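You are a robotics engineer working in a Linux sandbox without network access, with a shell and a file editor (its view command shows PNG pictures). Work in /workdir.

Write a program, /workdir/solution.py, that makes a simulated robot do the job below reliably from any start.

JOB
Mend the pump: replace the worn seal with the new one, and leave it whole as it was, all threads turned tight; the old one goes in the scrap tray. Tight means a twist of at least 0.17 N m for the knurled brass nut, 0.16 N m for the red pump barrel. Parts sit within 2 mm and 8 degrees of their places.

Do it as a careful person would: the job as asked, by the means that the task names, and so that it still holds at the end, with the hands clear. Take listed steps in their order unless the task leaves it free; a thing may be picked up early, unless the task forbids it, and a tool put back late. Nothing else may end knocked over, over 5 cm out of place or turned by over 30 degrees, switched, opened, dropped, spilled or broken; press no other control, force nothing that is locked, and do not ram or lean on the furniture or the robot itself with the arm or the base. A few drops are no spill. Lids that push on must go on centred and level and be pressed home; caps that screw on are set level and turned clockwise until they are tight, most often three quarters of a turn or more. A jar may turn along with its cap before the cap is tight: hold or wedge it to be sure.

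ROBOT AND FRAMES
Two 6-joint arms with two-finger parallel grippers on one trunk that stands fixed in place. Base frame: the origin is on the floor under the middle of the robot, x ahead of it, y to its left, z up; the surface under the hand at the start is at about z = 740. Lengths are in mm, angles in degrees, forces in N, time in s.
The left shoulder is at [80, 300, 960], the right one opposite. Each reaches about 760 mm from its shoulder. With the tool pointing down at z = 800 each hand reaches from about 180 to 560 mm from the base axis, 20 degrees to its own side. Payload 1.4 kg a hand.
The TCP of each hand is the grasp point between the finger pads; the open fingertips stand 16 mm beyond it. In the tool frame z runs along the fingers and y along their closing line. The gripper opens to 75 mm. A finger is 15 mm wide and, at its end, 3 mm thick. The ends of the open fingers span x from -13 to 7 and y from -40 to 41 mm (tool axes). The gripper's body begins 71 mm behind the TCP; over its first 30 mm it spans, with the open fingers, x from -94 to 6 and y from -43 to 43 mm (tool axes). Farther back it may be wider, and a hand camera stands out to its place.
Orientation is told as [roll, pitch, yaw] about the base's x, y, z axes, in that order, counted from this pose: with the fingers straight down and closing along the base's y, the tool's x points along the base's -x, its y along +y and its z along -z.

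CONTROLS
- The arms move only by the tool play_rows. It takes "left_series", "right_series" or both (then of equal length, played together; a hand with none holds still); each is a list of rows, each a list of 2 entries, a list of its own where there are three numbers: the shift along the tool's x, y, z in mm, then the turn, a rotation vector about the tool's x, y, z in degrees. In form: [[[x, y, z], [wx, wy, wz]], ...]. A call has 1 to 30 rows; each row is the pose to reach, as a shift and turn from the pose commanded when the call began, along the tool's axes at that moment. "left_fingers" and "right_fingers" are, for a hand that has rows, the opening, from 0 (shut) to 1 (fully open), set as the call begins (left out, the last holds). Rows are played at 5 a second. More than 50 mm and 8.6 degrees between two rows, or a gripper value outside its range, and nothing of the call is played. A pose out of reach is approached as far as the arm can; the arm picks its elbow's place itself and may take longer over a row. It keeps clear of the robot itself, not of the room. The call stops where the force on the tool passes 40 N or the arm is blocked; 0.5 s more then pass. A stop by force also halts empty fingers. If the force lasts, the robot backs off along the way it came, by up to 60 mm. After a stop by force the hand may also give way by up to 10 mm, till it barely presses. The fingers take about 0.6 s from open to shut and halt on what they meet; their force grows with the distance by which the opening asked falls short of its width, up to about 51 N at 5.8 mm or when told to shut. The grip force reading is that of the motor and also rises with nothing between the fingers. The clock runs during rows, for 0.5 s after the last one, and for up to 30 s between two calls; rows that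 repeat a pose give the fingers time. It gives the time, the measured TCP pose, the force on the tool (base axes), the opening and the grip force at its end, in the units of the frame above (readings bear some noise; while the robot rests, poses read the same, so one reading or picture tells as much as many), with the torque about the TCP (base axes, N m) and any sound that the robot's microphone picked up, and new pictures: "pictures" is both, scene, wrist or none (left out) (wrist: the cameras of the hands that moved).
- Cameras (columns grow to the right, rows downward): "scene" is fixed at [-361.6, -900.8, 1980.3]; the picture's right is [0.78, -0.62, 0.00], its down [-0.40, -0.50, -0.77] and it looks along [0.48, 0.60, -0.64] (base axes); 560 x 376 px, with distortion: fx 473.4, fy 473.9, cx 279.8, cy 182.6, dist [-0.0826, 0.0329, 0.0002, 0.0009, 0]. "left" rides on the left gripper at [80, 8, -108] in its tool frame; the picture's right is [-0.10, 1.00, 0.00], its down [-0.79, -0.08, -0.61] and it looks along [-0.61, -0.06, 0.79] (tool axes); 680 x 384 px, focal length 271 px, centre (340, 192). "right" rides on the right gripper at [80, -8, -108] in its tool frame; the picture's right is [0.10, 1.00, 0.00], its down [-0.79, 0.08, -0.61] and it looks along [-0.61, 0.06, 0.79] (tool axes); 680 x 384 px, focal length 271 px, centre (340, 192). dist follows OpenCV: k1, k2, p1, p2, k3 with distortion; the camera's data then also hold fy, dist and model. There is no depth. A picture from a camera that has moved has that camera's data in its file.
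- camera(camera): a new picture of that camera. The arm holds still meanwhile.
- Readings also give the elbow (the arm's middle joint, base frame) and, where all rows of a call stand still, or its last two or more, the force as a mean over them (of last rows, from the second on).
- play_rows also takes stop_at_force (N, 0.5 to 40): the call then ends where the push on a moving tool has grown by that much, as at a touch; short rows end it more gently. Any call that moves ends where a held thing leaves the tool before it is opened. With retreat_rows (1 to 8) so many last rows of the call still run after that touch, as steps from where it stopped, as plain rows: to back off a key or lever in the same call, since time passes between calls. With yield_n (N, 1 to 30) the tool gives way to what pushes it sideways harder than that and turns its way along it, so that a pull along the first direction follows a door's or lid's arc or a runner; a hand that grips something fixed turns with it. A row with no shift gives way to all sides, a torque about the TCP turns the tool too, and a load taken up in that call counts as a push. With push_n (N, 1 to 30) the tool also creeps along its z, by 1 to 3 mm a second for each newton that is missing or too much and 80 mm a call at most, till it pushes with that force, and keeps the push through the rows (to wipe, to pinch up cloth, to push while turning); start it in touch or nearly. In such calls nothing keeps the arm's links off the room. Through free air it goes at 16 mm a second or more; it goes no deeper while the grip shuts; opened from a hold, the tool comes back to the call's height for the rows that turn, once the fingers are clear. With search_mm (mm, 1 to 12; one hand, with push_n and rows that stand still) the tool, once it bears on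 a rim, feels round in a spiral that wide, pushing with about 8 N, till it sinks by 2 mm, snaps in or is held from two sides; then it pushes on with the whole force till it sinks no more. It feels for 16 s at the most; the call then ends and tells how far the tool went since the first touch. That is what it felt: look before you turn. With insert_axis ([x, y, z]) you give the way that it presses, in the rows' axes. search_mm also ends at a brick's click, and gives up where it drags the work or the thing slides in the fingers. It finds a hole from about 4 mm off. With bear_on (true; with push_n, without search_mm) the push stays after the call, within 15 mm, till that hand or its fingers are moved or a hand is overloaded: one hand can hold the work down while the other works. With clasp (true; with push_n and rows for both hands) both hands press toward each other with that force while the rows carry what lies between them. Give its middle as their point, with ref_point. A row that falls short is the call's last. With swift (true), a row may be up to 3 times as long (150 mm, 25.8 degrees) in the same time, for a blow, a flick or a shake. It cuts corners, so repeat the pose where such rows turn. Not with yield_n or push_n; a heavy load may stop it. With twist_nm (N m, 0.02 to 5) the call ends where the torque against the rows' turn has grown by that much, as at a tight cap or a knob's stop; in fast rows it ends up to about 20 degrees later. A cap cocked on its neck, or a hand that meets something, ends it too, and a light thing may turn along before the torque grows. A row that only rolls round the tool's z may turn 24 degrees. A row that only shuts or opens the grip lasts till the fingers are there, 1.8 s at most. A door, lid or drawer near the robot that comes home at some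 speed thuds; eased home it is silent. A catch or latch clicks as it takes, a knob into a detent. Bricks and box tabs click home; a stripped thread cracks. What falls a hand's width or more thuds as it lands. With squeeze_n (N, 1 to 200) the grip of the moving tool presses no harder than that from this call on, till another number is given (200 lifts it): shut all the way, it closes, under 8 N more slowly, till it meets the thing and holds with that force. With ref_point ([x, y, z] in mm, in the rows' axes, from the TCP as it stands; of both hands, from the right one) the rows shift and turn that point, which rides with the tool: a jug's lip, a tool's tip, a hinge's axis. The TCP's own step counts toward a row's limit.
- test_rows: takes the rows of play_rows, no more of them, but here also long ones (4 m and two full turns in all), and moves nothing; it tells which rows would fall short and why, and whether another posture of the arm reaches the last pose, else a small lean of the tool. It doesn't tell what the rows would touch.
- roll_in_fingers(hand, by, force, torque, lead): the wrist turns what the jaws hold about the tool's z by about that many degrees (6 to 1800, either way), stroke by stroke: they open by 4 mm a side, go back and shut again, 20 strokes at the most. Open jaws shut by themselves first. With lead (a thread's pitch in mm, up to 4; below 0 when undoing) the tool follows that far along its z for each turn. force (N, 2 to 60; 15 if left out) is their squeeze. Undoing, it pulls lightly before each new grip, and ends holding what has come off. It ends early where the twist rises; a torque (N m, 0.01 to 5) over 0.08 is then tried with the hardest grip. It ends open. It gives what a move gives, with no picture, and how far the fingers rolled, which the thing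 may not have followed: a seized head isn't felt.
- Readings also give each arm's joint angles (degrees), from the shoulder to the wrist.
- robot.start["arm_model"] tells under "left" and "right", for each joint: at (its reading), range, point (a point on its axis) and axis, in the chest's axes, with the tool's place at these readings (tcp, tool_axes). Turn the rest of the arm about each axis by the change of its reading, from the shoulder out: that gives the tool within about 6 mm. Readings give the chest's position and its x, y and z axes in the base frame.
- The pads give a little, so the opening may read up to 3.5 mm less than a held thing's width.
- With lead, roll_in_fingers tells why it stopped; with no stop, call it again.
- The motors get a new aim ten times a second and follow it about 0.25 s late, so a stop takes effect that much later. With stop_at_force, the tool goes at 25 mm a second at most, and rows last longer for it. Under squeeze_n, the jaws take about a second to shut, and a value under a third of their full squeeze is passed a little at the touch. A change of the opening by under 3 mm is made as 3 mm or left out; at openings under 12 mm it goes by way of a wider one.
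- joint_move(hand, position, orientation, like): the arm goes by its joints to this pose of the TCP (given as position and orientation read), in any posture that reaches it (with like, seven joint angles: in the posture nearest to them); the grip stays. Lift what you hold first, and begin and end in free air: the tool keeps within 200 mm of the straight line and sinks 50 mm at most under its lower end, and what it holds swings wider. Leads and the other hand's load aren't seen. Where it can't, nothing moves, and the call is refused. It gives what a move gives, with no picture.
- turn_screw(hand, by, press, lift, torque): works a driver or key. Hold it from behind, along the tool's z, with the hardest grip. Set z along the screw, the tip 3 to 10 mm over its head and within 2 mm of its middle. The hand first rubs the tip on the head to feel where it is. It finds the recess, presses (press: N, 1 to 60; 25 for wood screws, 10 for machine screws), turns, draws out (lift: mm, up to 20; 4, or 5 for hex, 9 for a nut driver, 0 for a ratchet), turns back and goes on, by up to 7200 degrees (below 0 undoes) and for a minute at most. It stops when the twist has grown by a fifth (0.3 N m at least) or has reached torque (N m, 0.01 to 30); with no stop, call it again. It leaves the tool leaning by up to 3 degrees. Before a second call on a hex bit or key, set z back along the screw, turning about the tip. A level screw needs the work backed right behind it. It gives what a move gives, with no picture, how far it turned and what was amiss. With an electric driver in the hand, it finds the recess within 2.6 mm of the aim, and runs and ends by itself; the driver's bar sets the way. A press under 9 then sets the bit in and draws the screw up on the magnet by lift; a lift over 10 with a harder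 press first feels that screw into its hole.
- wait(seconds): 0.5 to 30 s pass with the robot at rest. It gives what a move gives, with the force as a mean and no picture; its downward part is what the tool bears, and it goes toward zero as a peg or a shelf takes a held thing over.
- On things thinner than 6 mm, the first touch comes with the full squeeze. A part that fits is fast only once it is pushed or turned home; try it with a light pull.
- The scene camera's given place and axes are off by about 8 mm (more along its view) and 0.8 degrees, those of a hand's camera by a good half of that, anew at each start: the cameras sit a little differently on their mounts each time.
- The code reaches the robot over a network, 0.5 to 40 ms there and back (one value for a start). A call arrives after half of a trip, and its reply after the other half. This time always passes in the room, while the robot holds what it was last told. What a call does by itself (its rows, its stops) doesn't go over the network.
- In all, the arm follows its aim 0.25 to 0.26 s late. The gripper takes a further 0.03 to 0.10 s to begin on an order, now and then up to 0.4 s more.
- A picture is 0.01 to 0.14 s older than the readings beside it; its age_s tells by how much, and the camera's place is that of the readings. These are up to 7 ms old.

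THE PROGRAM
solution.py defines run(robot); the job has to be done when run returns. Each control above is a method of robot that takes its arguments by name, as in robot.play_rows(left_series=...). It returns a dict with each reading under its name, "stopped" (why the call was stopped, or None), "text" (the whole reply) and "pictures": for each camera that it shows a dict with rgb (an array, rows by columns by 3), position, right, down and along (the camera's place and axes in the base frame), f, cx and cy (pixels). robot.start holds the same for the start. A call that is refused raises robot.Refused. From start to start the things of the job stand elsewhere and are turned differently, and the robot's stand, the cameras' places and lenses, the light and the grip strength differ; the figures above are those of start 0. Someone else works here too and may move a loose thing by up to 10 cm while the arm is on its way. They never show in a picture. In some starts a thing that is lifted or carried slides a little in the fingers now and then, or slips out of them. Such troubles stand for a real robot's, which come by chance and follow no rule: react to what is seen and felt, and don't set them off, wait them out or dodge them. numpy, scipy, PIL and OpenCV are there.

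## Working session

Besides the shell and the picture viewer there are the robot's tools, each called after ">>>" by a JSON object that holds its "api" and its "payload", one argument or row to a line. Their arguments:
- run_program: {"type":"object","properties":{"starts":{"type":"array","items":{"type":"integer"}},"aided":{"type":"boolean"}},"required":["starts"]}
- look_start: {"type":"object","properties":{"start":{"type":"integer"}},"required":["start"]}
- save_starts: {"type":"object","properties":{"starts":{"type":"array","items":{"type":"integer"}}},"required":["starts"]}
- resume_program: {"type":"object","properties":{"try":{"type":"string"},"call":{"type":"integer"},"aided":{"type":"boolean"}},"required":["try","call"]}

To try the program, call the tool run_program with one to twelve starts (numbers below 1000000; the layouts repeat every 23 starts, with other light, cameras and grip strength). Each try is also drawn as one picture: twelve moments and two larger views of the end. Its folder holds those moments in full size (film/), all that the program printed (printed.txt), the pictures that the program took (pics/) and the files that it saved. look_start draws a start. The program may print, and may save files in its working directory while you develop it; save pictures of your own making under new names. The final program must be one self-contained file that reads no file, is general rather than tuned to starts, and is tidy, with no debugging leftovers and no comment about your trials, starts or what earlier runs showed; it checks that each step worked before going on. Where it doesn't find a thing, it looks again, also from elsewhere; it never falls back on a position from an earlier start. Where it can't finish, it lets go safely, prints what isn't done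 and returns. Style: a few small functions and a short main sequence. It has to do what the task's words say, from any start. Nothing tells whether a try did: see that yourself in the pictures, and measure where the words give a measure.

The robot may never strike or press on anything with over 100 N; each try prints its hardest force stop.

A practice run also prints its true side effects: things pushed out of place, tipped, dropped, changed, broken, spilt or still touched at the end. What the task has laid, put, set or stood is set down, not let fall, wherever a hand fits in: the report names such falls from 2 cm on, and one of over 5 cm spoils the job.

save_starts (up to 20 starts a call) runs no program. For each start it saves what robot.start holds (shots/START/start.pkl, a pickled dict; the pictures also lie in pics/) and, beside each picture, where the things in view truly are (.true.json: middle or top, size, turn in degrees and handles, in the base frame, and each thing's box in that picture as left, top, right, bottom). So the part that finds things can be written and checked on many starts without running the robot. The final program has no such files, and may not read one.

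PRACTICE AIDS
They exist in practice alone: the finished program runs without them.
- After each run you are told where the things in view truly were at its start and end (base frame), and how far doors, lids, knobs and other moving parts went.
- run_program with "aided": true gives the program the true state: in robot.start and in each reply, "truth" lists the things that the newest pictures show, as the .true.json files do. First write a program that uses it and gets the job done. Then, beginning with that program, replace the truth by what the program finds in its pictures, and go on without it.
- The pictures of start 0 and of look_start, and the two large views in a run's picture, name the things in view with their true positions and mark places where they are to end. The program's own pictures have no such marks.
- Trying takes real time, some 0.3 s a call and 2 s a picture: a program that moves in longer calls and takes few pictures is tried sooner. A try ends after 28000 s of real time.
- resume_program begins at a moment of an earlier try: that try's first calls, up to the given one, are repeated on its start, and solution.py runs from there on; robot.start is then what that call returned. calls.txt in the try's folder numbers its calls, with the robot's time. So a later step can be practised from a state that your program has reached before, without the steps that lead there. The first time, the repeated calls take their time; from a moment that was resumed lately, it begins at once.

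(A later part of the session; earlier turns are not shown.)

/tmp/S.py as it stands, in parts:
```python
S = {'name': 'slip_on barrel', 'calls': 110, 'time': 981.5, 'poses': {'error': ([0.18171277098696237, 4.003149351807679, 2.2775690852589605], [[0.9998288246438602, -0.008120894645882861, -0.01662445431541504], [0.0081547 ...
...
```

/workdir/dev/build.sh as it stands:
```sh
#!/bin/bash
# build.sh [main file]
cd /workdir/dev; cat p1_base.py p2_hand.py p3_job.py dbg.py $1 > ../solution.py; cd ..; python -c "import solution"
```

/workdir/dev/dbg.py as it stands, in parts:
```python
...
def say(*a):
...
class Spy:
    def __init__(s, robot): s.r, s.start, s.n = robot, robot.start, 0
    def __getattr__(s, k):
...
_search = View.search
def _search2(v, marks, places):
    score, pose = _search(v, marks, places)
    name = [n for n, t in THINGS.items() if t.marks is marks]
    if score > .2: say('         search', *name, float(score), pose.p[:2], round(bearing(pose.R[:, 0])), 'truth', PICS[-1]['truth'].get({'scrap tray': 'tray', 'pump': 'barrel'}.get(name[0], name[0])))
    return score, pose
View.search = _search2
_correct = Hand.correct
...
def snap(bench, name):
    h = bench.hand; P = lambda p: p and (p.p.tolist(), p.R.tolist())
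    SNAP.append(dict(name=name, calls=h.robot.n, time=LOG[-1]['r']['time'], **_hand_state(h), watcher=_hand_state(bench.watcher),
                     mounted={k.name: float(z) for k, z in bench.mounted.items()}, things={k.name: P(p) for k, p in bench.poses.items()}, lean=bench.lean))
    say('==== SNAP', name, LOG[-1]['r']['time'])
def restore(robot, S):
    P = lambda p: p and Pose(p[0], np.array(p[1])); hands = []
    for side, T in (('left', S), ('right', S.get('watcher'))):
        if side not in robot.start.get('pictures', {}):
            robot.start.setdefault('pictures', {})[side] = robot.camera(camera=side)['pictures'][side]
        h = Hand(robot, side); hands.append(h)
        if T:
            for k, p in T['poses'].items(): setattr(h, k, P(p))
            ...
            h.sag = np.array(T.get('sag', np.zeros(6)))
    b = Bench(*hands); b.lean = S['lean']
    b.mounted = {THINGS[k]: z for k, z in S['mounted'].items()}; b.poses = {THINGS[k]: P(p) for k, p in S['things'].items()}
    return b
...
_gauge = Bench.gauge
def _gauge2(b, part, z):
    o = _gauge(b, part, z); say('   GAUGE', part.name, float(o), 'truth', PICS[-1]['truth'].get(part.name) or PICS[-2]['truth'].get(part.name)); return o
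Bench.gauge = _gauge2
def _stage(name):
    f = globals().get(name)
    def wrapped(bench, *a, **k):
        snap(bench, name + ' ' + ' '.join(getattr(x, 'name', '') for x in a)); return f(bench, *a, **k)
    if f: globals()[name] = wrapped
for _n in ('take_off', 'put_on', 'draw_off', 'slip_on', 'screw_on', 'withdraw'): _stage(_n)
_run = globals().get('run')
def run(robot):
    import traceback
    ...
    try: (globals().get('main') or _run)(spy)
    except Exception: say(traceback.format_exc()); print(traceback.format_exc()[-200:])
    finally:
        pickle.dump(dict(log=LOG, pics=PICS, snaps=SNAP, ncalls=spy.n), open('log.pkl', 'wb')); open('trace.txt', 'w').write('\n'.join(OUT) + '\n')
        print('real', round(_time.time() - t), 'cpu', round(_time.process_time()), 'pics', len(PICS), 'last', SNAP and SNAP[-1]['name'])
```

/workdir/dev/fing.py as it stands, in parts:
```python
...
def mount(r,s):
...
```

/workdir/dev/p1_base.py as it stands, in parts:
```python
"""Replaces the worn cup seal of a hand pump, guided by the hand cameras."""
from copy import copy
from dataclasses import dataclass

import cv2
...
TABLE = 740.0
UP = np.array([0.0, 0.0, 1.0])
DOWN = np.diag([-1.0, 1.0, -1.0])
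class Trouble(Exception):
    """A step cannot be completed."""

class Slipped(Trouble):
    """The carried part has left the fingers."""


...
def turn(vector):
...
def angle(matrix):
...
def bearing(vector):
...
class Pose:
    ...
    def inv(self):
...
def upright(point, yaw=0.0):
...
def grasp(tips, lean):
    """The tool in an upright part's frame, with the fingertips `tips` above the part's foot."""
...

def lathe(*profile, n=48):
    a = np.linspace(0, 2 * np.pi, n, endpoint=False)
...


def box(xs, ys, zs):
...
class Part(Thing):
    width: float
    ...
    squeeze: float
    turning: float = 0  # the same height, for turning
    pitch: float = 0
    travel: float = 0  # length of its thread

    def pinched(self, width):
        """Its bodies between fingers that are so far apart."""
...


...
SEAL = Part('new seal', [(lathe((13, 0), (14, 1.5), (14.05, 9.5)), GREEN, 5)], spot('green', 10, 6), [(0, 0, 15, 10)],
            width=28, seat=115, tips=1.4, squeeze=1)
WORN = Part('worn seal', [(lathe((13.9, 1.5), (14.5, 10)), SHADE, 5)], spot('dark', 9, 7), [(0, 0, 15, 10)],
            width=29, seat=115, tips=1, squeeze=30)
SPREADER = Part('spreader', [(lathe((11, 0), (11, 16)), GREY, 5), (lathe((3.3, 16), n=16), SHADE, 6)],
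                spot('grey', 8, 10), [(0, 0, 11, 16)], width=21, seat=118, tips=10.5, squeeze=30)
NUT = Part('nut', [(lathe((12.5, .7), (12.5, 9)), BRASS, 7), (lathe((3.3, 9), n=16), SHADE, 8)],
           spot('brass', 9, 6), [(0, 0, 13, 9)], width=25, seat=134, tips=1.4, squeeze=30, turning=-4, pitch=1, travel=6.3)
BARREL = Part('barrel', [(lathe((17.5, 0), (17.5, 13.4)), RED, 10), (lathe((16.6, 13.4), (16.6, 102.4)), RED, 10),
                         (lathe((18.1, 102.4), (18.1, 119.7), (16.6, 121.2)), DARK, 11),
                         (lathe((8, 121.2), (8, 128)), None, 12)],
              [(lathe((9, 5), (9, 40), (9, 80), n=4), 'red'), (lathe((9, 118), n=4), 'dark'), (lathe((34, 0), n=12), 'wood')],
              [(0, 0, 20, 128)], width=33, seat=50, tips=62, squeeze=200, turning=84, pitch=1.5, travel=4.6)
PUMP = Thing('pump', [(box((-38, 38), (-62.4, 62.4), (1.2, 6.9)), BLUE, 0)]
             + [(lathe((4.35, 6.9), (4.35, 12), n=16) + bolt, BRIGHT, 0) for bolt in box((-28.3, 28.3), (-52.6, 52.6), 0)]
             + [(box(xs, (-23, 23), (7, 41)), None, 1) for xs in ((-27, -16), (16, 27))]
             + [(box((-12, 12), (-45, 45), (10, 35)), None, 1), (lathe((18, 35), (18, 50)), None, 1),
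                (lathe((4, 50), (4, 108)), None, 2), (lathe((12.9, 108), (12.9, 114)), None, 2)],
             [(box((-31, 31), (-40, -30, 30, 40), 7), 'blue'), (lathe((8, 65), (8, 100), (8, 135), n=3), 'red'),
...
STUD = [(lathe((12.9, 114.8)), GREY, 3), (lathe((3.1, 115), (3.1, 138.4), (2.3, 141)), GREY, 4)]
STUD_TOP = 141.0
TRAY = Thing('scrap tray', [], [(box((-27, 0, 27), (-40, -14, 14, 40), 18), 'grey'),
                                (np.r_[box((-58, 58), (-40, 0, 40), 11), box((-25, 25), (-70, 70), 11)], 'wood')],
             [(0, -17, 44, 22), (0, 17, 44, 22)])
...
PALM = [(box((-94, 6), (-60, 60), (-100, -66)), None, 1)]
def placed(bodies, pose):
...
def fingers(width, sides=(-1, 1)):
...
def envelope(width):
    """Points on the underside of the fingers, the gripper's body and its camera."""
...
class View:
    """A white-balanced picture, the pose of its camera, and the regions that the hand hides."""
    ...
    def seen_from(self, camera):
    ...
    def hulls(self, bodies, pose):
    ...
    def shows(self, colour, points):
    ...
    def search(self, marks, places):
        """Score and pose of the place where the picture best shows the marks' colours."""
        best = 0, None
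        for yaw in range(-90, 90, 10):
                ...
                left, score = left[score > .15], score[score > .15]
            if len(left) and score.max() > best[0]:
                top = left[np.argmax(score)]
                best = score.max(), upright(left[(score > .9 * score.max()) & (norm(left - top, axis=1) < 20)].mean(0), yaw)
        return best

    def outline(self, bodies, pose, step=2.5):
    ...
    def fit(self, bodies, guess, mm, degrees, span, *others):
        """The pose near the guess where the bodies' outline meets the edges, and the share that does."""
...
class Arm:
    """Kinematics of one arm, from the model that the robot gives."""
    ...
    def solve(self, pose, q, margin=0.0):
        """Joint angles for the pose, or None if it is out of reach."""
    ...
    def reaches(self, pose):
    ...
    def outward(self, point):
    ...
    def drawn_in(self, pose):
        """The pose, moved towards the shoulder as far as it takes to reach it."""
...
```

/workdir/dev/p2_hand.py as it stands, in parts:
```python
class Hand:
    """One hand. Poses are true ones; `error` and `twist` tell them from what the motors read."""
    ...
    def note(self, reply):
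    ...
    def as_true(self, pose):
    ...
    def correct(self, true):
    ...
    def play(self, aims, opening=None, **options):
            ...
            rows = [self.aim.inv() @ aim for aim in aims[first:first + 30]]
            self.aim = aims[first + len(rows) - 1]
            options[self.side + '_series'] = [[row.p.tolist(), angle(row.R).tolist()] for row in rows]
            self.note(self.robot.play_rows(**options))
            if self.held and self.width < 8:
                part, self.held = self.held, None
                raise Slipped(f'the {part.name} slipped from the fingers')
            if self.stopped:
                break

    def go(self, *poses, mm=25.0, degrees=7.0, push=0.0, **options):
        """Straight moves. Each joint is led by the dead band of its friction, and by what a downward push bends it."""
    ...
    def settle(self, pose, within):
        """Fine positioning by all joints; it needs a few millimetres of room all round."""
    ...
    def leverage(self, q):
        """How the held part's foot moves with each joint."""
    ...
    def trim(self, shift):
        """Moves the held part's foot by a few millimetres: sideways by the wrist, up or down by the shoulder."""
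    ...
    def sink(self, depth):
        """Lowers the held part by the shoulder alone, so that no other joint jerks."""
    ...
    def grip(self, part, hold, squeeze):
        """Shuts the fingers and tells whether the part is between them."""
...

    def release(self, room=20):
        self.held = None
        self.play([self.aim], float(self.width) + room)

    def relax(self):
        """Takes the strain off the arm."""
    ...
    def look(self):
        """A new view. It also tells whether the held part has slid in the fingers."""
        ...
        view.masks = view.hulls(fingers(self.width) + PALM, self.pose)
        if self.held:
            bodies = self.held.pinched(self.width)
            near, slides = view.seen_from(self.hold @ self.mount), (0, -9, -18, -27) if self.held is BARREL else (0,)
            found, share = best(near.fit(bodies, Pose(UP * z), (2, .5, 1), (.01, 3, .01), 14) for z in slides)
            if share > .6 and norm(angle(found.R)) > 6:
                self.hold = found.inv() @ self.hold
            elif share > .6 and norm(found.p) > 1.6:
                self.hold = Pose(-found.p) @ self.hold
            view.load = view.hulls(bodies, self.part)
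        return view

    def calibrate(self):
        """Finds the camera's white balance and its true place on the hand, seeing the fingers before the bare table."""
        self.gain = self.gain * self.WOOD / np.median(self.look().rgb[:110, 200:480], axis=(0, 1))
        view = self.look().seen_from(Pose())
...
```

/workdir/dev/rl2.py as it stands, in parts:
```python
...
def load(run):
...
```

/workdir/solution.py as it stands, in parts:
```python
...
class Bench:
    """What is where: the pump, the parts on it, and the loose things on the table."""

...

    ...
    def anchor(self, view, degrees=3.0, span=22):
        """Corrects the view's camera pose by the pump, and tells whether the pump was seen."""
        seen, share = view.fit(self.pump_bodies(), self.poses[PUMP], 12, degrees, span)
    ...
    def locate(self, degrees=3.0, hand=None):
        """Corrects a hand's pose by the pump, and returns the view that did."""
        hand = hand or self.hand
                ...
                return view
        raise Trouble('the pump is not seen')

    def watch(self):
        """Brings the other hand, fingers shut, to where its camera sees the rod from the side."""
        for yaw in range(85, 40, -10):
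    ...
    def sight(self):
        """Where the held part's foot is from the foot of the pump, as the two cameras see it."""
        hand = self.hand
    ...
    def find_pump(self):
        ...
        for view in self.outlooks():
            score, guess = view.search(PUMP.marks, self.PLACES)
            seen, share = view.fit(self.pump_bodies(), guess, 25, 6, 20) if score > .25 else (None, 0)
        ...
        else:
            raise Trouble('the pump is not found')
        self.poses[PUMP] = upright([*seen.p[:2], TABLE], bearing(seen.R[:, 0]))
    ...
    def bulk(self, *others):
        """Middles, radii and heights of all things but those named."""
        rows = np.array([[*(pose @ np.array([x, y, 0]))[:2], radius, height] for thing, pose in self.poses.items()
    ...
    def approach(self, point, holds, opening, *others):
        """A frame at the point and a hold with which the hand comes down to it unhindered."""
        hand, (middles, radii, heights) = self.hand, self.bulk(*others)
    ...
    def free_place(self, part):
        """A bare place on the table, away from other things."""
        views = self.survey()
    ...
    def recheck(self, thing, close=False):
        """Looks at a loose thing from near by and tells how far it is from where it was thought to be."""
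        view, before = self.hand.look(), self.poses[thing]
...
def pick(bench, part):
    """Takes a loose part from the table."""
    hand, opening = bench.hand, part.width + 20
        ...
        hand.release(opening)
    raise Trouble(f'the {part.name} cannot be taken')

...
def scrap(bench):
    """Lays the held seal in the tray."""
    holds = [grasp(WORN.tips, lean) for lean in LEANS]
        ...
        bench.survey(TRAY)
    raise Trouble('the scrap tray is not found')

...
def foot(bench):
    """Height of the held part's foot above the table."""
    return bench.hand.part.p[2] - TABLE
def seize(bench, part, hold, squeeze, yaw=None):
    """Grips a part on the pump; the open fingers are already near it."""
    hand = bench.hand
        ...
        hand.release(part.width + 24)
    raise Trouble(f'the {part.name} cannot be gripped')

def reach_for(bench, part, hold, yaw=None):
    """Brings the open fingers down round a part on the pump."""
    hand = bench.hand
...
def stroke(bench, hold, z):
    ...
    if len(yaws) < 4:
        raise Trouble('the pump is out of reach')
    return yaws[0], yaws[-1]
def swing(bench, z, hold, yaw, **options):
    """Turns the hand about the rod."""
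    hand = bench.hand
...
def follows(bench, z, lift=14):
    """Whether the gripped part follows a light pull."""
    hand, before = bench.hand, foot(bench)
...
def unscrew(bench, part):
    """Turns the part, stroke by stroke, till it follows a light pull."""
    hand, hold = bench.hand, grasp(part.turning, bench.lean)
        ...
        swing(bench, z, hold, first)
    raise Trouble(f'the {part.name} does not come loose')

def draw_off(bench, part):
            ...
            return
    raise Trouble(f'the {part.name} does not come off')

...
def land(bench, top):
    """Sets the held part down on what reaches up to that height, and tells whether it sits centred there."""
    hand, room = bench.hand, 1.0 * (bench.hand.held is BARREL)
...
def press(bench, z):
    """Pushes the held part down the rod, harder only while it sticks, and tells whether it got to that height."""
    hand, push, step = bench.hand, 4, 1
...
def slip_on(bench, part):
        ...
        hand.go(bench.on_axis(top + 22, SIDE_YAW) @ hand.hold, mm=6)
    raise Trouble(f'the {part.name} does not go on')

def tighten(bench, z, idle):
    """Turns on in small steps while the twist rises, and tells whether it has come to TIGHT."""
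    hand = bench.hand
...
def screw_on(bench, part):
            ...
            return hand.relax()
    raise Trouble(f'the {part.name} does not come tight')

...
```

```bash
cd /workdir/dev && cp p1_base.py p2_hand.py p3_job.py old/ && python - <<'EOF'
s=open('p1_base.py').read()
s=s.replace("""    turning: float = 0  # the same height, for turning
    pitch: float = 0
    travel: float = 0  # length of its thread
""","""    deeper: float = 0  # how much lower they grip it on the rod
    pitch: float = 0
    travel: float = 0  # length of its thread
    leans: tuple = (15, 22, 28, 35)  # of the hand; the larger ones reach farther

    @property
    def rod_hold(self):
        return grasp(self.tips - self.deeper, self.leans[0])
""")
s=s.replace("squeeze=30, turning=-4, pitch=1,","squeeze=30, deeper=5.4, pitch=1,")
s=s.replace("tips=62, squeeze=200, turning=84, pitch=1.5, travel=4.6)","tips=56, squeeze=200, pitch=1.5, travel=4.6, leans=(20,))")
s=s.replace("STUD_TOP = 141.0\n","STUD_TOP, SEAL_TOP = 141.0, 125.0\n")
s=s.replace("""def lathe(""","""def lean_of(hold):
    return -angle(hold.R @ DOWN)[1]


def lathe(""")
open('p1_base.py','w').write(s)

s=open('p2_hand.py').read()
s=s.replace("""            self.aim = aims[first + len(rows) - 1]
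            options[self.side + '_series'] = [[row.p.tolist(), angle(row.R).tolist()] for row in rows]
            self.note(self.robot.play_rows(**options))
            if self.held and self.width < 8:
""","""            options[self.side + '_series'] = [[row.p.tolist(), angle(row.R).tolist()] for row in rows]
            reply = self.robot.play_rows(**options)
            self.aim = aims[first + len(rows) - 1]
            self.note(reply)
            if self.held and (self.width < 8 or 'left the tool' in str(self.stopped)):
""")
s=s.replace("""    def release(self, room=20):
        self.held = None
        self.play([self.aim], float(self.width) + room)
""","""    def release(self, opening):
        self.held = None
        self.play([self.aim], opening)
""")
a=s.index("        if self.held:\n            bodies"); b=s.index("    def calibrate")
s=s[:a]+'''        if self.held:
            bodies, near = self.held.pinched(self.width), view.seen_from(self.hold @ self.mount)
            if self.held is BARREL:
                found, share = best(near.fit(bodies, Pose(UP * -slide), (2, 1, 2), (2, 3, .01), 14) for slide in (0, 14, 28))
            else:
                found, share = near.fit(bodies, Pose(), (2, .5, 1), (.01, 3, .01), 14)
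            if share > .6 and (norm(angle(found.R)) > 6 or self.held is BARREL and norm(found.p) > 3):
                self.hold = found.inv() @ self.hold
            elif share > .6 and norm(found.p) > 1.6:
                self.hold = Pose(-found.p) @ self.hold
            view.load = view.hulls(bodies, self.part)
        return view

'''+s[b:]
open('p2_hand.py','w').write(s)
EOF
cat > p3_job.py <<'EOF'


# ---------------------------------------------------------------- the bench

SIDE_YAW = -5


class Bench:
    """What is where: the pump, the parts on it, and the loose things on the table."""

    OUTLOOKS = [((300, 290, 215), -10, 8), ((330, 130, 235), -25, 15), ((390, -10, 215), -45, 15),
                ((440, 270, 200), -25, 22), ((330, 30, 215), 20, 15), ((420, 330, 200), -75, 15)]
    PLACES = box(np.arange(220, 680, 4), np.arange(-260, 440, 4), TABLE)

    def __init__(self, hand, watcher):
        self.hand, self.watcher = hand, watcher
        self.mounted = {part: part.seat for part in (WORN, SPREADER, NUT, BARREL)}
        self.poses = {}

    def on_axis(self, z, yaw=SIDE_YAW):
        return upright(self.poses[PUMP].p + UP * z, yaw)

    def off_axis(self, pose):
        return norm((pose.p - self.poses[PUMP].p)[:2])

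    def travel(self, pose, opening=None):
        self.hand.travel(pose, 198 if BARREL in self.mounted else 162, opening)

    def pump_bodies(self):
        parts = [body for part, z in self.mounted.items() for body in placed(part.bodies, Pose(UP * z))]
        return PUMP.bodies + STUD + parts

    def anchor(self, view, degrees=3.0, span=22):
        """Corrects the view's camera pose by the pump, and tells whether the pump was seen."""
        seen, share = view.fit(self.pump_bodies(), self.poses[PUMP], 12, degrees, span)
        if share > .5:
            view.camera = self.poses[PUMP] @ seen.inv() @ view.camera
        return share > .5

    def locate(self, degrees=3.0, hand=None):
        """Corrects a hand's pose by the pump, and returns the view that did."""
        hand = hand or self.hand
        for span in (22, 45):
            view = hand.look()
            if self.anchor(view, degrees, span):
                hand.correct(view.camera @ hand.mount.inv())
                return view
        raise Setback('the pump is not seen')

    def watch(self):
        """Brings the other hand, fingers shut, to where its camera sees the rod from the side."""
        for yaw in range(85, 40, -10):
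            post = self.on_axis(195, yaw) @ upright((-275, 0, 0), -30) @ Pose((124, 0, 0)) @ grasp(0, 30)
            if self.watcher.reaches(post):
                break
        self.watcher.go(post, opening=0)
        for _ in range(2):
            self.locate(hand=self.watcher)

    def unwatch(self):
        self.watcher.go(upright((310, -360, TABLE)) @ grasp(200, 0))

    def sight(self):
        """Where the held part's foot is from the foot of the pump, as the two cameras see it."""
        hand = self.hand
        near, side = self.locate(1), self.watcher.look()
        near.load = []
        side.masks += side.hulls(fingers(hand.width, [-1]) + PALM, hand.pose)
        tilt = 2 if hand.held is BARREL else .01
        found, share = near.fit(hand.held.pinched(hand.width), hand.part, 3, (tilt, tilt, .01), 0, side)
        if share > .5:
            hand.hold = found.inv() @ hand.pose
        return hand.part.p - self.poses[PUMP].p

    def gauge(self, part):
        """Notes at what height the part sits on the rod, if it is there."""
        self.mounted.pop(part, None)
        views = self.locate(1), self.watcher.look()
        for view in views:
            view.masks += view.hulls(SEAL.bodies, self.on_axis(SEAL.seat)) if part is SPREADER else []
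        found, share = best(views[0].fit(part.bodies, self.on_axis(z), (.3, .3, 4), .01, 0, views[1])
                            for z in np.arange(part.seat, STUD_TOP + 1, 4.5))
        if share > .45:
            self.mounted[part] = found.p[2] - TABLE

    def outlooks(self):
        for (x, y, z), yaw, lean in self.OUTLOOKS:
            self.travel(upright((x, y, TABLE), yaw) @ grasp(z, lean), None if self.hand.held else 75)
            yield self.hand.look()

    def find_pump(self):
        hand = self.hand
        for view in self.outlooks():
            score, guess = view.search(PUMP.marks, self.PLACES)
            seen, share = view.fit(self.pump_bodies(), guess, 25, 6, 20) if score > .25 else (None, 0)
            if share > .6:
                break
        else:
            raise Trouble('the pump is not found')
        self.poses[PUMP] = upright([*seen.p[:2], TABLE], bearing(seen.R[:, 0]))
        hand.correct(self.poses[PUMP] @ seen.inv() @ hand.pose)
        far_read, far_true = hand.read.p, hand.pose.p
        self.travel(self.on_axis(198, hand.arm.outward(seen.p)) @ Pose((-20, 0, 0)) @ grasp(0, 22))
        self.locate()
        slew = bearing(far_read - hand.read.p) - bearing(far_true - hand.pose.p)
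        shift = upright(hand.read.p * [1, 1, 0], slew) @ Pose(hand.pose.p * [-1, -1, 0])
        self.poses[PUMP], true = shift @ self.poses[PUMP], shift @ hand.pose
        hand.twist = Pose((-44, 0, 0)) @ upright((0, 0, 0), angle(hand.read.R.T @ true.R)[2]) @ Pose((44, 0, 0))
        hand.correct(true)

    def spot(self, thing, views):
        """Notes where the views show a loose thing, near its last place if it has one, and tells whether they do."""
        near = norm(self.PLACES - self.poses[thing].p, axis=1) < 120 if thing in self.poses else slice(None)
        pose, score = best(view.search(thing.marks, self.PLACES[near])[::-1] for view in views)
        if score > .45:
            self.poses[thing] = pose
        return score > .45

    def survey(self, wanted):
        """Looks over the table, from one outlook after another, until the wanted thing is seen."""
        views = []
        for view in self.outlooks():
            self.anchor(view)
            views.append(view)
            if len(views) > 1 and self.spot(wanted, views):
                break
        else:
            self.poses.pop(wanted, None)
            if not self.spot(wanted, views):
                raise Trouble(f'the {wanted.name} is not found')
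        for thing in {TRAY, SEAL} - {wanted, self.hand.held, *self.mounted}:
            self.spot(thing, views)
        return views

    def bulk(self, *others):
        """Middles, radii and heights of all things but those named."""
        rows = np.array([[*(pose @ np.array([x, y, 0]))[:2], radius, height] for thing, pose in self.poses.items()
                         if thing not in others for x, y, radius, height in thing.bulk])
        return rows[:, :2], rows[:, 2], rows[:, 3]

    def approach(self, point, holds, opening, *others):
        """A frame at the point and a hold with which the hand comes down to it unhindered."""
        hand, (middles, radii, heights) = self.hand, self.bulk(*others)

        def gap(pose):
            points = (pose @ envelope(opening))[:, None]
            return np.maximum(norm(points[..., :2] - middles, axis=2) - radii, points[..., 2] - TABLE - heights).min()

        for rooms in ((35, 22, 12), (4,)):
            for hold, room, yaw in product(holds, rooms, sorted(range(-105, 106, 15), key=abs)):
                frame = upright(point, hand.arm.outward(point) + yaw)
                pose = frame @ hold
                if gap(pose) > room and hand.reaches(pose) and all(
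                        gap(hand.arm.drawn_in(pose.moved(UP * z))) > room for z in (60, 110)):
                    return frame, hold
        raise Setback('there is no free way for the hand')

    def free_place(self, part):
        """A bare place on the table, away from other things."""
        views = self.survey(TRAY)
        places = box(np.arange(280, 420, 10), np.arange(-40, 380, 10), TABLE)
        around = places[:, None] + lathe((5, 0), (22, 0), (40, 0), (60, 0), n=12)
        places = places[np.any([view.shows('wood', around) for view in views], axis=0).all(1)]
        if not len(places):
            raise Setback(f'there is no free place for the {part.name}')
        middles, radii, heights = self.bulk(part)
        room = norm(places[:, None, :2] - middles, axis=2) - radii - .7 * np.maximum(heights, part.bulk[0][3])
        liked = self.poses[PUMP].p + ([-80, 260, 0] if part is BARREL else [-150, 0, 0])
        return places[np.argmax(np.minimum(room.min(1), 50) - .15 * norm(places - liked, axis=1))]

    def recheck(self, thing, close=False):
        """Looks at a loose thing from near by and tells how far it is from where it was thought to be."""
        view, before = self.hand.look(), self.poses[thing]
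        seen = close or self.spot(thing, [view])
        if seen and thing.bodies:
            pose, share = view.fit(thing.bodies, upright(self.poses[thing].p), (10, 10, 3), (.7, .7, .01), 12)
            seen = share > .35
            self.poses[thing] = upright(pose.p) if seen else before
        return norm(self.poses[thing].p - before.p) if seen else np.inf


# ---------------------------------------------------------------- at the table

def pick(bench, part):
    """Takes a loose part from the table."""
    hand, opening, lost = bench.hand, part.width + 20, part not in bench.poses
    for _ in range(6):
        if lost:
            bench.survey(part)
        frame, hold = bench.approach(bench.poses[part].p, [grasp(part.tips, lean) for lean in part.leans], opening, part)
        over = lambda z: Pose(bench.poses[part].p + UP * z, frame.R) @ hold
        bench.travel(over(100 if part is BARREL else 65), opening)
        moved = bench.recheck(part)
        lost = moved == np.inf
        if moved > 25:
            continue
        hand.go(over(18), mm=15)
        if bench.recheck(part, close=True) > 10:
            continue
        hand.settle(over(14 if part.tips < 3 else 0), 2)
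        if bench.recheck(part, close=True) > 5:
            continue
        if part.tips < 3:
            hand.go(over(-6), mm=4)
        hand.play([hand.aim] * 2, part.width - 2.6, squeeze_n=200)
        if hand.grip(part, grasp(part.tips, lean_of(frame.inv() @ hand.pose)), part.squeeze):
            hand.go(over(50), mm=12)
            hand.look()
            del bench.poses[part]
            return
        hand.release(opening)
    raise Trouble(f'the {part.name} cannot be taken')


def set_down(bench, frame):
    """Lowers the held part till it or the fingertips bear on what is below, lets go, and sees that it stays."""
    hand, part = bench.hand, bench.hand.held
    over = lambda z: frame.moved(UP * z) @ hand.hold
    bench.travel(over(32))
    hand.look()
    low = max(0, frame.p[2] - (over(0) @ envelope(0))[:, 2].min())
    hand.go(over(low - 6), mm=4)
    hand.relax()
    hand.release(part.width + (20 if part is BARREL else 12))
    hand.go(over(80 if part is BARREL else 60), mm=12)
    bench.poses[part] = upright(frame.p)
    if bench.recheck(part, close=True) > 20:
        raise Setback(f'the {part.name} is not where it was laid')


def park(bench, place):
    part = bench.hand.held
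    set_down(bench, bench.approach(place, [bench.hand.hold], part.width + 20, part)[0])


def scrap(bench):
    """Lays the held seal in the tray."""
    hand, holds, lost = bench.hand, [grasp(WORN.tips, lean) for lean in WORN.leans], TRAY not in bench.poses
    for _ in range(5):
        if lost:
            bench.survey(TRAY)
        frame, hold = bench.approach(bench.poses[TRAY].p + UP * 4, holds, 42, TRAY, WORN)
        bench.travel(frame.moved(UP * 80) @ hold)
        moved = bench.recheck(TRAY)
        if moved < 25:
            return set_down(bench, Pose(bench.poses[TRAY].p + UP * 4, frame.R) @ hold @ hand.hold.inv())
        lost = moved == np.inf
    raise Trouble('the scrap tray is not found')


# ---------------------------------------------------------------- at the pump

TIGHT = .28  # N m, over what the turning hand reads before the part seats


def foot(bench):
    """Height of the held part's foot above the table."""
    return bench.hand.part.p[2] - TABLE


def slide(bench, z, **options):
    """Moves the held part along the rod."""
    hand = bench.hand
    hand.go(bench.on_axis(z, bearing((hand.as_true(hand.goal) @ hand.hold.inv()).R[:, 0])) @ hand.hold, **options)


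def reach_for(bench, part, yaw):
    """Brings the open fingers down round a part on the pump."""
    top = 190 if BARREL in bench.mounted else 154
    bench.travel(bench.on_axis(top + 16 - part.rod_hold.p[2], yaw) @ part.rod_hold, part.width + 24)
    bench.locate()
    bench.hand.go(bench.on_axis(bench.mounted[part] + 2, yaw) @ part.rod_hold, mm=12)


def seize(bench, part, yaw, squeeze=200):
    """Grips a part on the pump; the open fingers are already near it."""
    hand = bench.hand
    for _ in range(3):
        bench.locate()
        hand.settle(bench.on_axis(bench.mounted[part], yaw) @ part.rod_hold, 2.5)
        if hand.grip(part, part.rod_hold, squeeze):
            return
        hand.release(part.width + 24)
    raise Setback(f'the {part.name} cannot be gripped')


def stroke(bench, part, hold):
    """The clockwise and the anticlockwise end of the widest turning stroke, and the thread's advance in it."""
    yaws = bench.hand.arm.outward(bench.poses[PUMP].p) + np.arange(-75, 76, 15)
    yaws = [yaw for yaw in yaws if bench.hand.reaches(bench.on_axis(part.seat + part.travel + 12, yaw) @ hold)]
    if len(yaws) < 4:
        raise Setback('the pump is out of reach')
    return yaws[0], yaws[-1], part.pitch * (yaws[-1] - yaws[0]) / 360


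def swing(bench, z, hold, yaw, **options):
    """Turns the hand about the rod."""
    hand = bench.hand
    now = bearing((hand.as_true(hand.goal) @ hold.inv()).R[:, 0])
    yaws = np.linspace(now, yaw, 2 + int(abs(yaw - now) / 16))[1:]
    hand.go(*[bench.on_axis(z, yaw) @ hold for yaw in yaws], degrees=8.2, **options)


def follows(bench, z, lift=15):
    """Whether the gripped part follows a light pull."""
    before = foot(bench)
    slide(bench, z + lift, mm=7)
    if foot(bench) > before + 6:
        return True
    slide(bench, z, mm=7)
    return False


def unscrew(bench, part):
    """Turns the part, stroke by stroke, till it follows a light pull."""
    first, last, advance = stroke(bench, part, part.rod_hold)
    reach_for(bench, part, first)
    for done in np.arange(bench.mounted[part] - part.seat + advance, 1.7 * part.travel, advance):
        seize(bench, part, first)
        z = bench.mounted[part] = part.seat + min(done, part.travel)
        late = done > .6 * part.travel
        swing(bench, z, part.rod_hold, last, twist_nm=.4 if late else 2)
        if late and follows(bench, z, 15 if done < 1.2 * part.travel else 30):
            return
        bench.hand.release(part.width + 24)
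        swing(bench, z, part.rod_hold, first)
    raise Setback(f'the {part.name} does not come loose')


def draw_off(bench, part):
    """Frees a part on the pump and lifts it clear of the rod."""
    if part.pitch:
        unscrew(bench, part)
    else:
        yaw = bench.hand.arm.outward(bench.poses[PUMP].p)
        reach_for(bench, part, yaw)
        seize(bench, part, yaw, part.squeeze)
    for z in (165, 170, 185, 205):
        slide(bench, z, mm=8)
        bench.hand.look()
        if foot(bench) > 149:
            del bench.mounted[part]
            return
    raise Setback(f'the {part.name} does not come off')


def fetch(bench, part):
    """Brings a loose part over the rod; if it sits badly in the fingers, it is set down and taken anew."""
    hand = bench.hand
    for _ in range(4):
        if not hand.held:
            pick(bench, part)
        bench.travel(bench.on_axis(162) @ hand.hold)
        hand.look()
        if 8 < lean_of(hand.hold) < 31 and hand.hold.p[2] < part.tips + 23:
            return
        park(bench, bench.free_place(part))
    raise Trouble(f'the {part.name} does not stay in the fingers')


def land(bench, top):
    """Sets the held part down on what reaches up to that height, and tells whether it sits centred there."""
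    hand = bench.hand
    bench.sight()
    hand.settle(bench.on_axis(STUD_TOP + 14) @ hand.hold, 2.5)
    for attempt in range(7):
        offset, arc = bench.sight() - UP * top, hand.leverage(hand.q)[:, 1]
        high = offset[2] > 6
        shift = arc * (4 if high else offset[2]) / arc[2] - offset
        if norm(offset[:2]) > 12:
            return False
        if not high and norm(shift[:2]) < .4 + .1 * attempt:
            break
        hand.trim(shift * [1, 1, high])
    hand.sink(max(1, offset[2] + 2))
    hand.trim(np.zeros(3))
    for _ in range(3):
        if hand.held is SEAL and hand.width < 27:
            hand.sink(1.5)
            hand.trim(np.zeros(3))
    return norm(bench.sight()[:2]) < 1.5 and (hand.held is not SEAL or hand.width >= 27)


def press(bench, z):
    """Pushes the held part down the rod, harder only while it sticks, and tells whether it got to that height."""
    hand, push, step = bench.hand, 4, 1
    hand.play([hand.aim], 0, squeeze_n=200)
    while foot(bench) > z + 3:
        before = foot(bench)
        hand.go(bench.on_axis(max(z, before - step)) @ hand.hold, mm=4, push=push)
        bench.locate(1)
        if push > 30 or bench.off_axis(hand.part) > 5:
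            return False
        push, step = (push + 4, 1) if foot(bench) > before - 3 else (push, 25)
    for push in (push + 2, push / 2 + 1, 3):
        hand.go(bench.on_axis(z) @ hand.hold, push=push)
    return True


def lower_barrel(bench):
    """Eases the barrel over the seal and sets it upright on its thread."""
    hand = bench.hand
    hand.sink(8)
    hand.trim(np.zeros(3))
    bench.sight()
    if not press(bench, 105):
        return False
    hand.go(bench.on_axis(66) @ hand.hold, mm=8)
    for _ in range(2):
        bench.sight()
        hand.settle(bench.on_axis(63) @ hand.hold, .8)
    hand.sink(min(15, bench.sight()[2] - BARREL.seat - 3))
    hand.trim(np.zeros(3))
    bench.sight()
    return True


def push_home(bench, part):
    """Presses the held part to its seat, or starts its thread and tries that by a pull."""
    hand, z = bench.hand, part.seat + part.travel
    home = press(bench, z)
    if home and part.pitch:
        bench.unwatch()
        swing(bench, z, hand.hold, stroke(bench, part, hand.hold)[0], push=4, twist_nm=.3)
        return not follows(bench, z)
    return home


def slip_on(bench, part):
    """Slides the held part down the rod."""
    hand = bench.hand
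    for _ in range(4):
        bench.watch()
        landed = land(bench, SEAL_TOP) and lower_barrel(bench) if part is BARREL else land(bench, STUD_TOP)
        if landed and push_home(bench, part):
            bench.mounted[part] = part.seat + part.travel
            return
        hand.relax()
        hand.play([hand.aim], 0, squeeze_n=part.squeeze)
        slide(bench, 165, mm=6)
        hand.go(bench.on_axis(163) @ hand.hold)
    raise Setback(f'the {part.name} does not go on')


def tighten(bench, z, idle):
    """Turns on in small steps while the twist rises, and tells whether it has come to TIGHT."""
    hand = bench.hand
    yaw = bearing(hand.part.R[:, 0])
    for step in range(1, 16):
        hand.go(bench.on_axis(z, yaw - 2.5 * step) @ hand.hold)
        hand.play([hand.aim] * 4)
        twist = hand.torque[2] - idle
        if twist > TIGHT or twist < .06 and step > 2:
            break
    return twist > TIGHT


def screw_down(bench, part):
    """Runs the part down its thread, stroke by stroke, and turns it tight."""
    hand, hold, idle = bench.hand, part.rod_hold, []
    first, last, advance = stroke(bench, part, hold)
    for _ in np.arange(0, 1.7 * part.travel, advance):
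        z = bench.mounted[part] = max(part.seat, bench.mounted[part] - advance)
        hand.release(part.width + 24)
        swing(bench, z, hold, last)
        seize(bench, part, last)
        swing(bench, z, hold, first, twist_nm=.25)
        if not hand.stopped:
            idle.append(hand.torque[2])
        elif tighten(bench, z, np.median(idle or [.12])):
            return
    raise Setback(f'the {part.name} does not come tight')


def inspect(bench, part):
    """Lets go, steps back, and sees where on the rod the part sits."""
    hand = bench.hand
    hand.relax()
    hand.release(part.width + 22)
    bench.mounted.setdefault(part, part.seat)
    bench.travel(bench.on_axis(202 if part is BARREL else 165) @ grasp(0, 22))
    bench.watch()
    bench.gauge(part)
    bench.unwatch()


# ---------------------------------------------------------------- the steps of the job

def take_off(bench, part):
    """Takes a part off the pump and lays it aside, the worn seal in the tray."""
    if part is WORN and not bench.hand.held and part not in bench.mounted:
        pick(bench, part)
    elif part not in bench.mounted and not bench.hand.held:
        return
    place = None if part is WORN else bench.free_place(part)
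    if part in bench.mounted:
        draw_off(bench, part)
    scrap(bench) if part is WORN else park(bench, place)


def put_on(bench, part):
    """Puts a part on the pump, tight if it has a thread, and sees that it sits home."""
    if part in bench.mounted:
        reach_for(bench, part, SIDE_YAW)
        seize(bench, part, SIDE_YAW)
        push_home(bench, part)
    else:
        fetch(bench, part)
        slip_on(bench, part)
    if part.pitch:
        screw_down(bench, part)
    inspect(bench, part)
    if bench.mounted.get(part, np.inf) > part.seat + 1.5:
        raise Setback(f'the {part.name} is not home')


def recover(bench, part):
    """After a setback: finds out whether the part is on the rod, in the fingers or on the table."""
    hand = bench.hand
    bench.unwatch()
    if hand.held and part not in bench.mounted and (foot(bench) > 146 or bench.off_axis(hand.part) > 15):
        park(bench, bench.free_place(part))
    elif bench.off_axis(hand.pose) < 35 and part not in bench.poses:
        inspect(bench, part)
    elif part not in bench.mounted:
        hand.release(part.width + 20)
        bench.poses.setdefault(part, upright([*hand.pose.p[:2], TABLE]))


def persist(step, bench, part):
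    """Does a step, and after a setback takes it up again."""
    for attempt in range(5):
        try:
            if attempt:
                recover(bench, part)
            return step(bench, part)
        except Setback as setback:
            print(f'Setback: {setback}')
    raise Trouble(f'the {part.name} keeps going wrong')


def prepare(bench):
    for hand, side in ((bench.watcher, -1), (bench.hand, 1)):
        for x, y in ((290, 320), (270, 260), (270, 380)):
            hand.go(upright((x, y * side, TABLE)) @ grasp(130, -6), opening=75)
            if hand.calibrate():
                break
    bench.unwatch()
    bench.find_pump()


def stand_clear(bench):
    """Lays down what the hand still holds, and takes both hands away."""
    hand = bench.hand
    with suppress(Trouble, hand.robot.Refused):
        if hand.held:
            recover(bench, hand.held)
    with suppress(Trouble, hand.robot.Refused):
        bench.unwatch()
        next(bench.outlooks())


def run(robot):
    bench = Bench(Hand(robot, 'left'), Hand(robot, 'right'))
    steps = [(take_off, part) for part in (BARREL, NUT, SPREADER, WORN)]
    steps += [(put_on, part) for part in (SEAL, SPREADER, NUT, BARREL)]
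    try:
        prepare(bench)
        while steps:
            persist(steps[0][0], bench, steps[0][1])
            del steps[0]
        print('The pump is mended.')
    except (Trouble, robot.Refused) as trouble:
        print(f'Stopped: {trouble}. Not done:', ', '.join(f"{step.__name__.replace('_', ' ')} the {part.name}" for step, part in steps))
    stand_clear(bench)
EOF
python - <<'EOF'
s=open('/workdir/dev/p1_base.py').read()
s=s.replace('''class Slipped(Trouble):
    """The carried part has left the fingers."""''','''class Setback(Trouble):
    """A step has gone wrong in a way that another attempt may mend."""''')
s=s.replace("from copy import copy\nfrom dataclasses import dataclass\n","from contextlib import suppress\nfrom copy import copy\nfrom dataclasses import dataclass\nfrom itertools import product\n")
s=s.replace('''"""Score and pose of the place where the picture best shows the marks' colours."""
        best = 0, None''','''"""Pose and score of the place where the picture best shows the marks' colours."""
        found = None, 0''')
s=s.replace("score.max() > best[0]:","score.max() > found[1]:")
s=s.replace("""                best = score.max(), upright(left[(score > .9 * score.max()) & (norm(left - top, axis=1) < 20)].mean(0), yaw)
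        return best
""","""                found = upright(left[(score > .9 * score.max()) & (norm(left - top, axis=1) < 20)].mean(0), yaw), score.max()
        return found
""")
open('/workdir/dev/p1_base.py','w').write(s)
s=open('/workdir/dev/p2_hand.py').read()
s=s.replace("raise Slipped(","raise Setback(")
open('/workdir/dev/p2_hand.py','w').write(s)
s=open('/workdir/dev/p3_job.py').read()
s=s.replace("score, guess = view.search(PUMP","guess, score = view.search(PUMP").replace("self.PLACES[near])[::-1] for","self.PLACES[near]) for")
open('/workdir/dev/p3_job.py','w').write(s)
s=open('/workdir/dev/dbg.py').read()
s=s.replace("score, pose = _search(v","pose, score = _search(v").replace("    return score, pose\nView.search","    return pose, score\nView.search")
s=s.replace("s.r, s.start, s.n = robot, robot.start, 0","s.r, s.start, s.n, s.Refused = robot, robot.start, 0, robot.Refused")
s=s.replace(", lean=bench.lean))","))").replace("; b.lean = S['lean']","")
s=s.replace("""def _gauge2(b, part, z):
    o = _gauge(b, part, z); say('   GAUGE', part.name, float(o),""","""def _gauge2(b, part):
    o = _gauge(b, part); say('   GAUGE', part.name, float(b.mounted.get(part, -1)),""")
s=s.replace("('take_off', 'put_on', 'draw_off', 'slip_on', 'screw_on', 'withdraw')","('take_off', 'put_on', 'slip_on', 'screw_down', 'recover', 'lower_barrel')")
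s=s.replace("    if f: globals()[name] = wrapped","    wrapped.__name__ = name\n    if f: globals()[name] = wrapped")
s=s.replace("_run = globals().get('run')","""_print = print
def print(*a):
    import traceback
    say('#### ', *a); say(traceback.format_exc() if sys.exc_info()[0] else ''); _print(*[str(x)[:150] for x in a])
_run = globals().get('run')""")
s=s.replace("say(traceback.format_exc()); print(traceback.format_exc()[-200:])","say(traceback.format_exc()); _print(traceback.format_exc()[-200:])").replace("        print('real'","        _print('real'")
open('/workdir/dev/dbg.py','w').write(s)
EOF
./build.sh; python -m pyflakes p1_base.py 2>&1 | head -3; grep -n "Slipped\|bench.lean\|\.turning" p?_*.py dbg.py
```

```text
python3.13: No module named pyflakes
```

```bash
cd /workdir/dev && cat > mock.py <<'EOF'
# control-flow and reach check with an ideal robot and ideal vision
import sys, json, glob, pickle, time
exec(''.join(open('/workdir/dev/'+f).read() for f in ('p1_base.py','p2_hand.py','p3_job.py')), globals())
class Robot:
    class Refused(Exception): pass
    def __init__(s,n):
        s.start=pickle.load(open(f'/workdir/shots/{n}/start.pkl','rb')); s.t=0; s.pics=0; s.calls=0; s.tw=0; s.far=[]
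        s.arm={k:Arm(s.start,k) for k in ('left','right')}; s.q={k:a.rest for k,a in s.arm.items()}; s.w={k:75. for k in s.arm}
        s.pose={k:Pose(s.start[k+'_position'],Rotation.from_euler('xyz',s.start[k+'_orientation'],degrees=True).as_matrix()@DOWN) for k in s.arm}
    def play_rows(s,**o):
        k='left' if 'left_series' in o else 'right'; rows=o[k+'_series']; assert 1<=len(rows)<=30
        prev=Pose()
        for p,w in rows:
            P=Pose(p,turn(w)); assert norm(P.p-prev.p)<=50 and norm(angle(P.R@prev.R.T))<=8.6; prev=P
        s.pose[k]=s.pose[k]@P; q=s.arm[k].solve(s.pose[k],s.q[k])
        if q is None: s.far.append(sys._getframe(3).f_code.co_name)
        else: s.q[k]=q
        if k+'_fingers' in o:
            assert 0<=o[k+'_fingers']<=1
            s.w[k]=o[k+'_fingers']*75 or (PART[0].width if k=='left' else 0)
        s.t+=len(rows)/5+.5; s.calls+=1
        stop=None
        if o.get('twist_nm')==.25 and B[0].mounted[PART[0]]<=PART[0].seat: stop='torque'
        ja=np.zeros(7); ja[s.arm[k].used]=s.q[k]
        return {k+'_position':s.pose[k].p,k+'_orientation':Rotation.from_matrix(s.pose[k].R@DOWN).as_euler('xyz',degrees=True),k+'_width':s.w[k],
                k+'_torque':[0,0,.1 if len(rows)!=4 else .5],k+'_joint angles':ja,'stopped':stop,'text':''}
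    def camera(s,camera): s.pics+=1; return s.start
PART,B=[None],[None]
_persist=persist
def persist(step,bench,part): PART[0],B[0]=part,bench; return _persist(step,bench,part)
View.fit=lambda v,b,g,*a:(g,.9)
View.shows=lambda v,c,p:np.ones(p.shape[:-1],bool)
def search(v,marks,places):
    t=[t for t in (SEAL,WORN,SPREADER,NUT,BARREL,PUMP,TRAY) if t.marks is marks][0]
    return (B[0] and B[0].poses.get(t)) or TRUE[t],.9
View.search=search
Hand.calibrate=lambda h:True
_follows=follows
def follows(b,z,*a): r=_follows(b,z,*a); return r and sys._getframe(1).f_code.co_name=='unscrew' and z>=PART[0].seat+PART[0].travel or (slide(b,z) and False)
_drawn=Arm.drawn_in
def drawn(a,pose):
    r=_drawn(a,pose); d=norm(r.p-pose.p); names=[]; f=sys._getframe(1)
    while f: names.append(f.f_code.co_name); f=f.f_back
    if d>1 and 'approach' not in names: DR[f'{PART[0] and PART[0].name}:'+'<'.join([n for n in names if n not in ('angles','go','<genexpr>','travel')][:1])]=round(d)
    return r
Arm.drawn_in=drawn
for n in map(int,sys.argv[1:]) if sys.argv[1:] else range(23):
    T={}; DR={}; PART[0]=B[0]=None
    for f in glob.glob(f'/workdir/shots/{n}/pics/*.true.json'):
        for t in json.load(open(f))['things']: T[t['name']]=t
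    TRUE={t:upright([*T[k]['centre'][:2],TABLE],T[k]['yaw']) for t,k in ((SEAL,'new seal'),(TRAY,'scrap tray'),(PUMP,'red pump barrel'))}
    r=Robot(n); t=time.time(); run(r); print(n,'t',round(r.t),'calls',r.calls,'pics',r.pics,'unreached',set(r.far),DR,round(time.time()-t))
EOF
python mock.py 1 2 22 7
```

```text
Setback: the new seal does not go on
Setback: the new seal does not go on
Setback: the new seal does not go on
Setback: the new seal does not go on
Setback: the new seal does not go on
Stopped: the new seal keeps going wrong. Not done: put on the new seal, put on the spreader, put on the nut, put on the barrel
1 t 982 calls 522 pics 317 unreached set() {'barrel:slide': 18, 'new seal:pick': 18, 'new seal:fetch': 18} 3
Setback: the new seal does not go on
Setback: the new seal does not go on
Setback: the new seal does not go on
Setback: the new seal does not go on
Setback: the new seal does not go on
Stopped: the new seal keeps going wrong. Not done: put on the new seal, put on the spreader, put on the nut, put on the barrel
2 t 1002 calls 529 pics 317 unreached set() {'barrel:reach_for': 12, 'barrel:slide': 42, 'worn seal:scrap': 12, 'worn seal:set_down': 12, 'new seal:pick': 30} 3
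Setback: the new seal does not go on
Setback: the new seal does not go on
Setback: the new seal does not go on
Setback: the new seal does not go on
Setback: the new seal does not go on
Stopped: the new seal keeps going wrong. Not done: put on the new seal, put on the spreader, put on the nut, put on the barrel
22 t 1006 calls 528 pics 317 unreached set() {'barrel:reach_for': 18, 'barrel:slide': 48} 3
Setback: the new seal does not go on
Setback: the new seal does not go on
Setback: the new seal does not go on
Setback: the new seal does not go on
Setback: the new seal does not go on
Stopped: the new seal keeps going wrong. Not done: put on the new seal, put on the spreader, put on the nut, put on the barrel
7 t 979 calls 522 pics 317 unreached set() {'barrel:slide': 18, 'new seal:pick': 30, 'new seal:fetch': 30} 3
```

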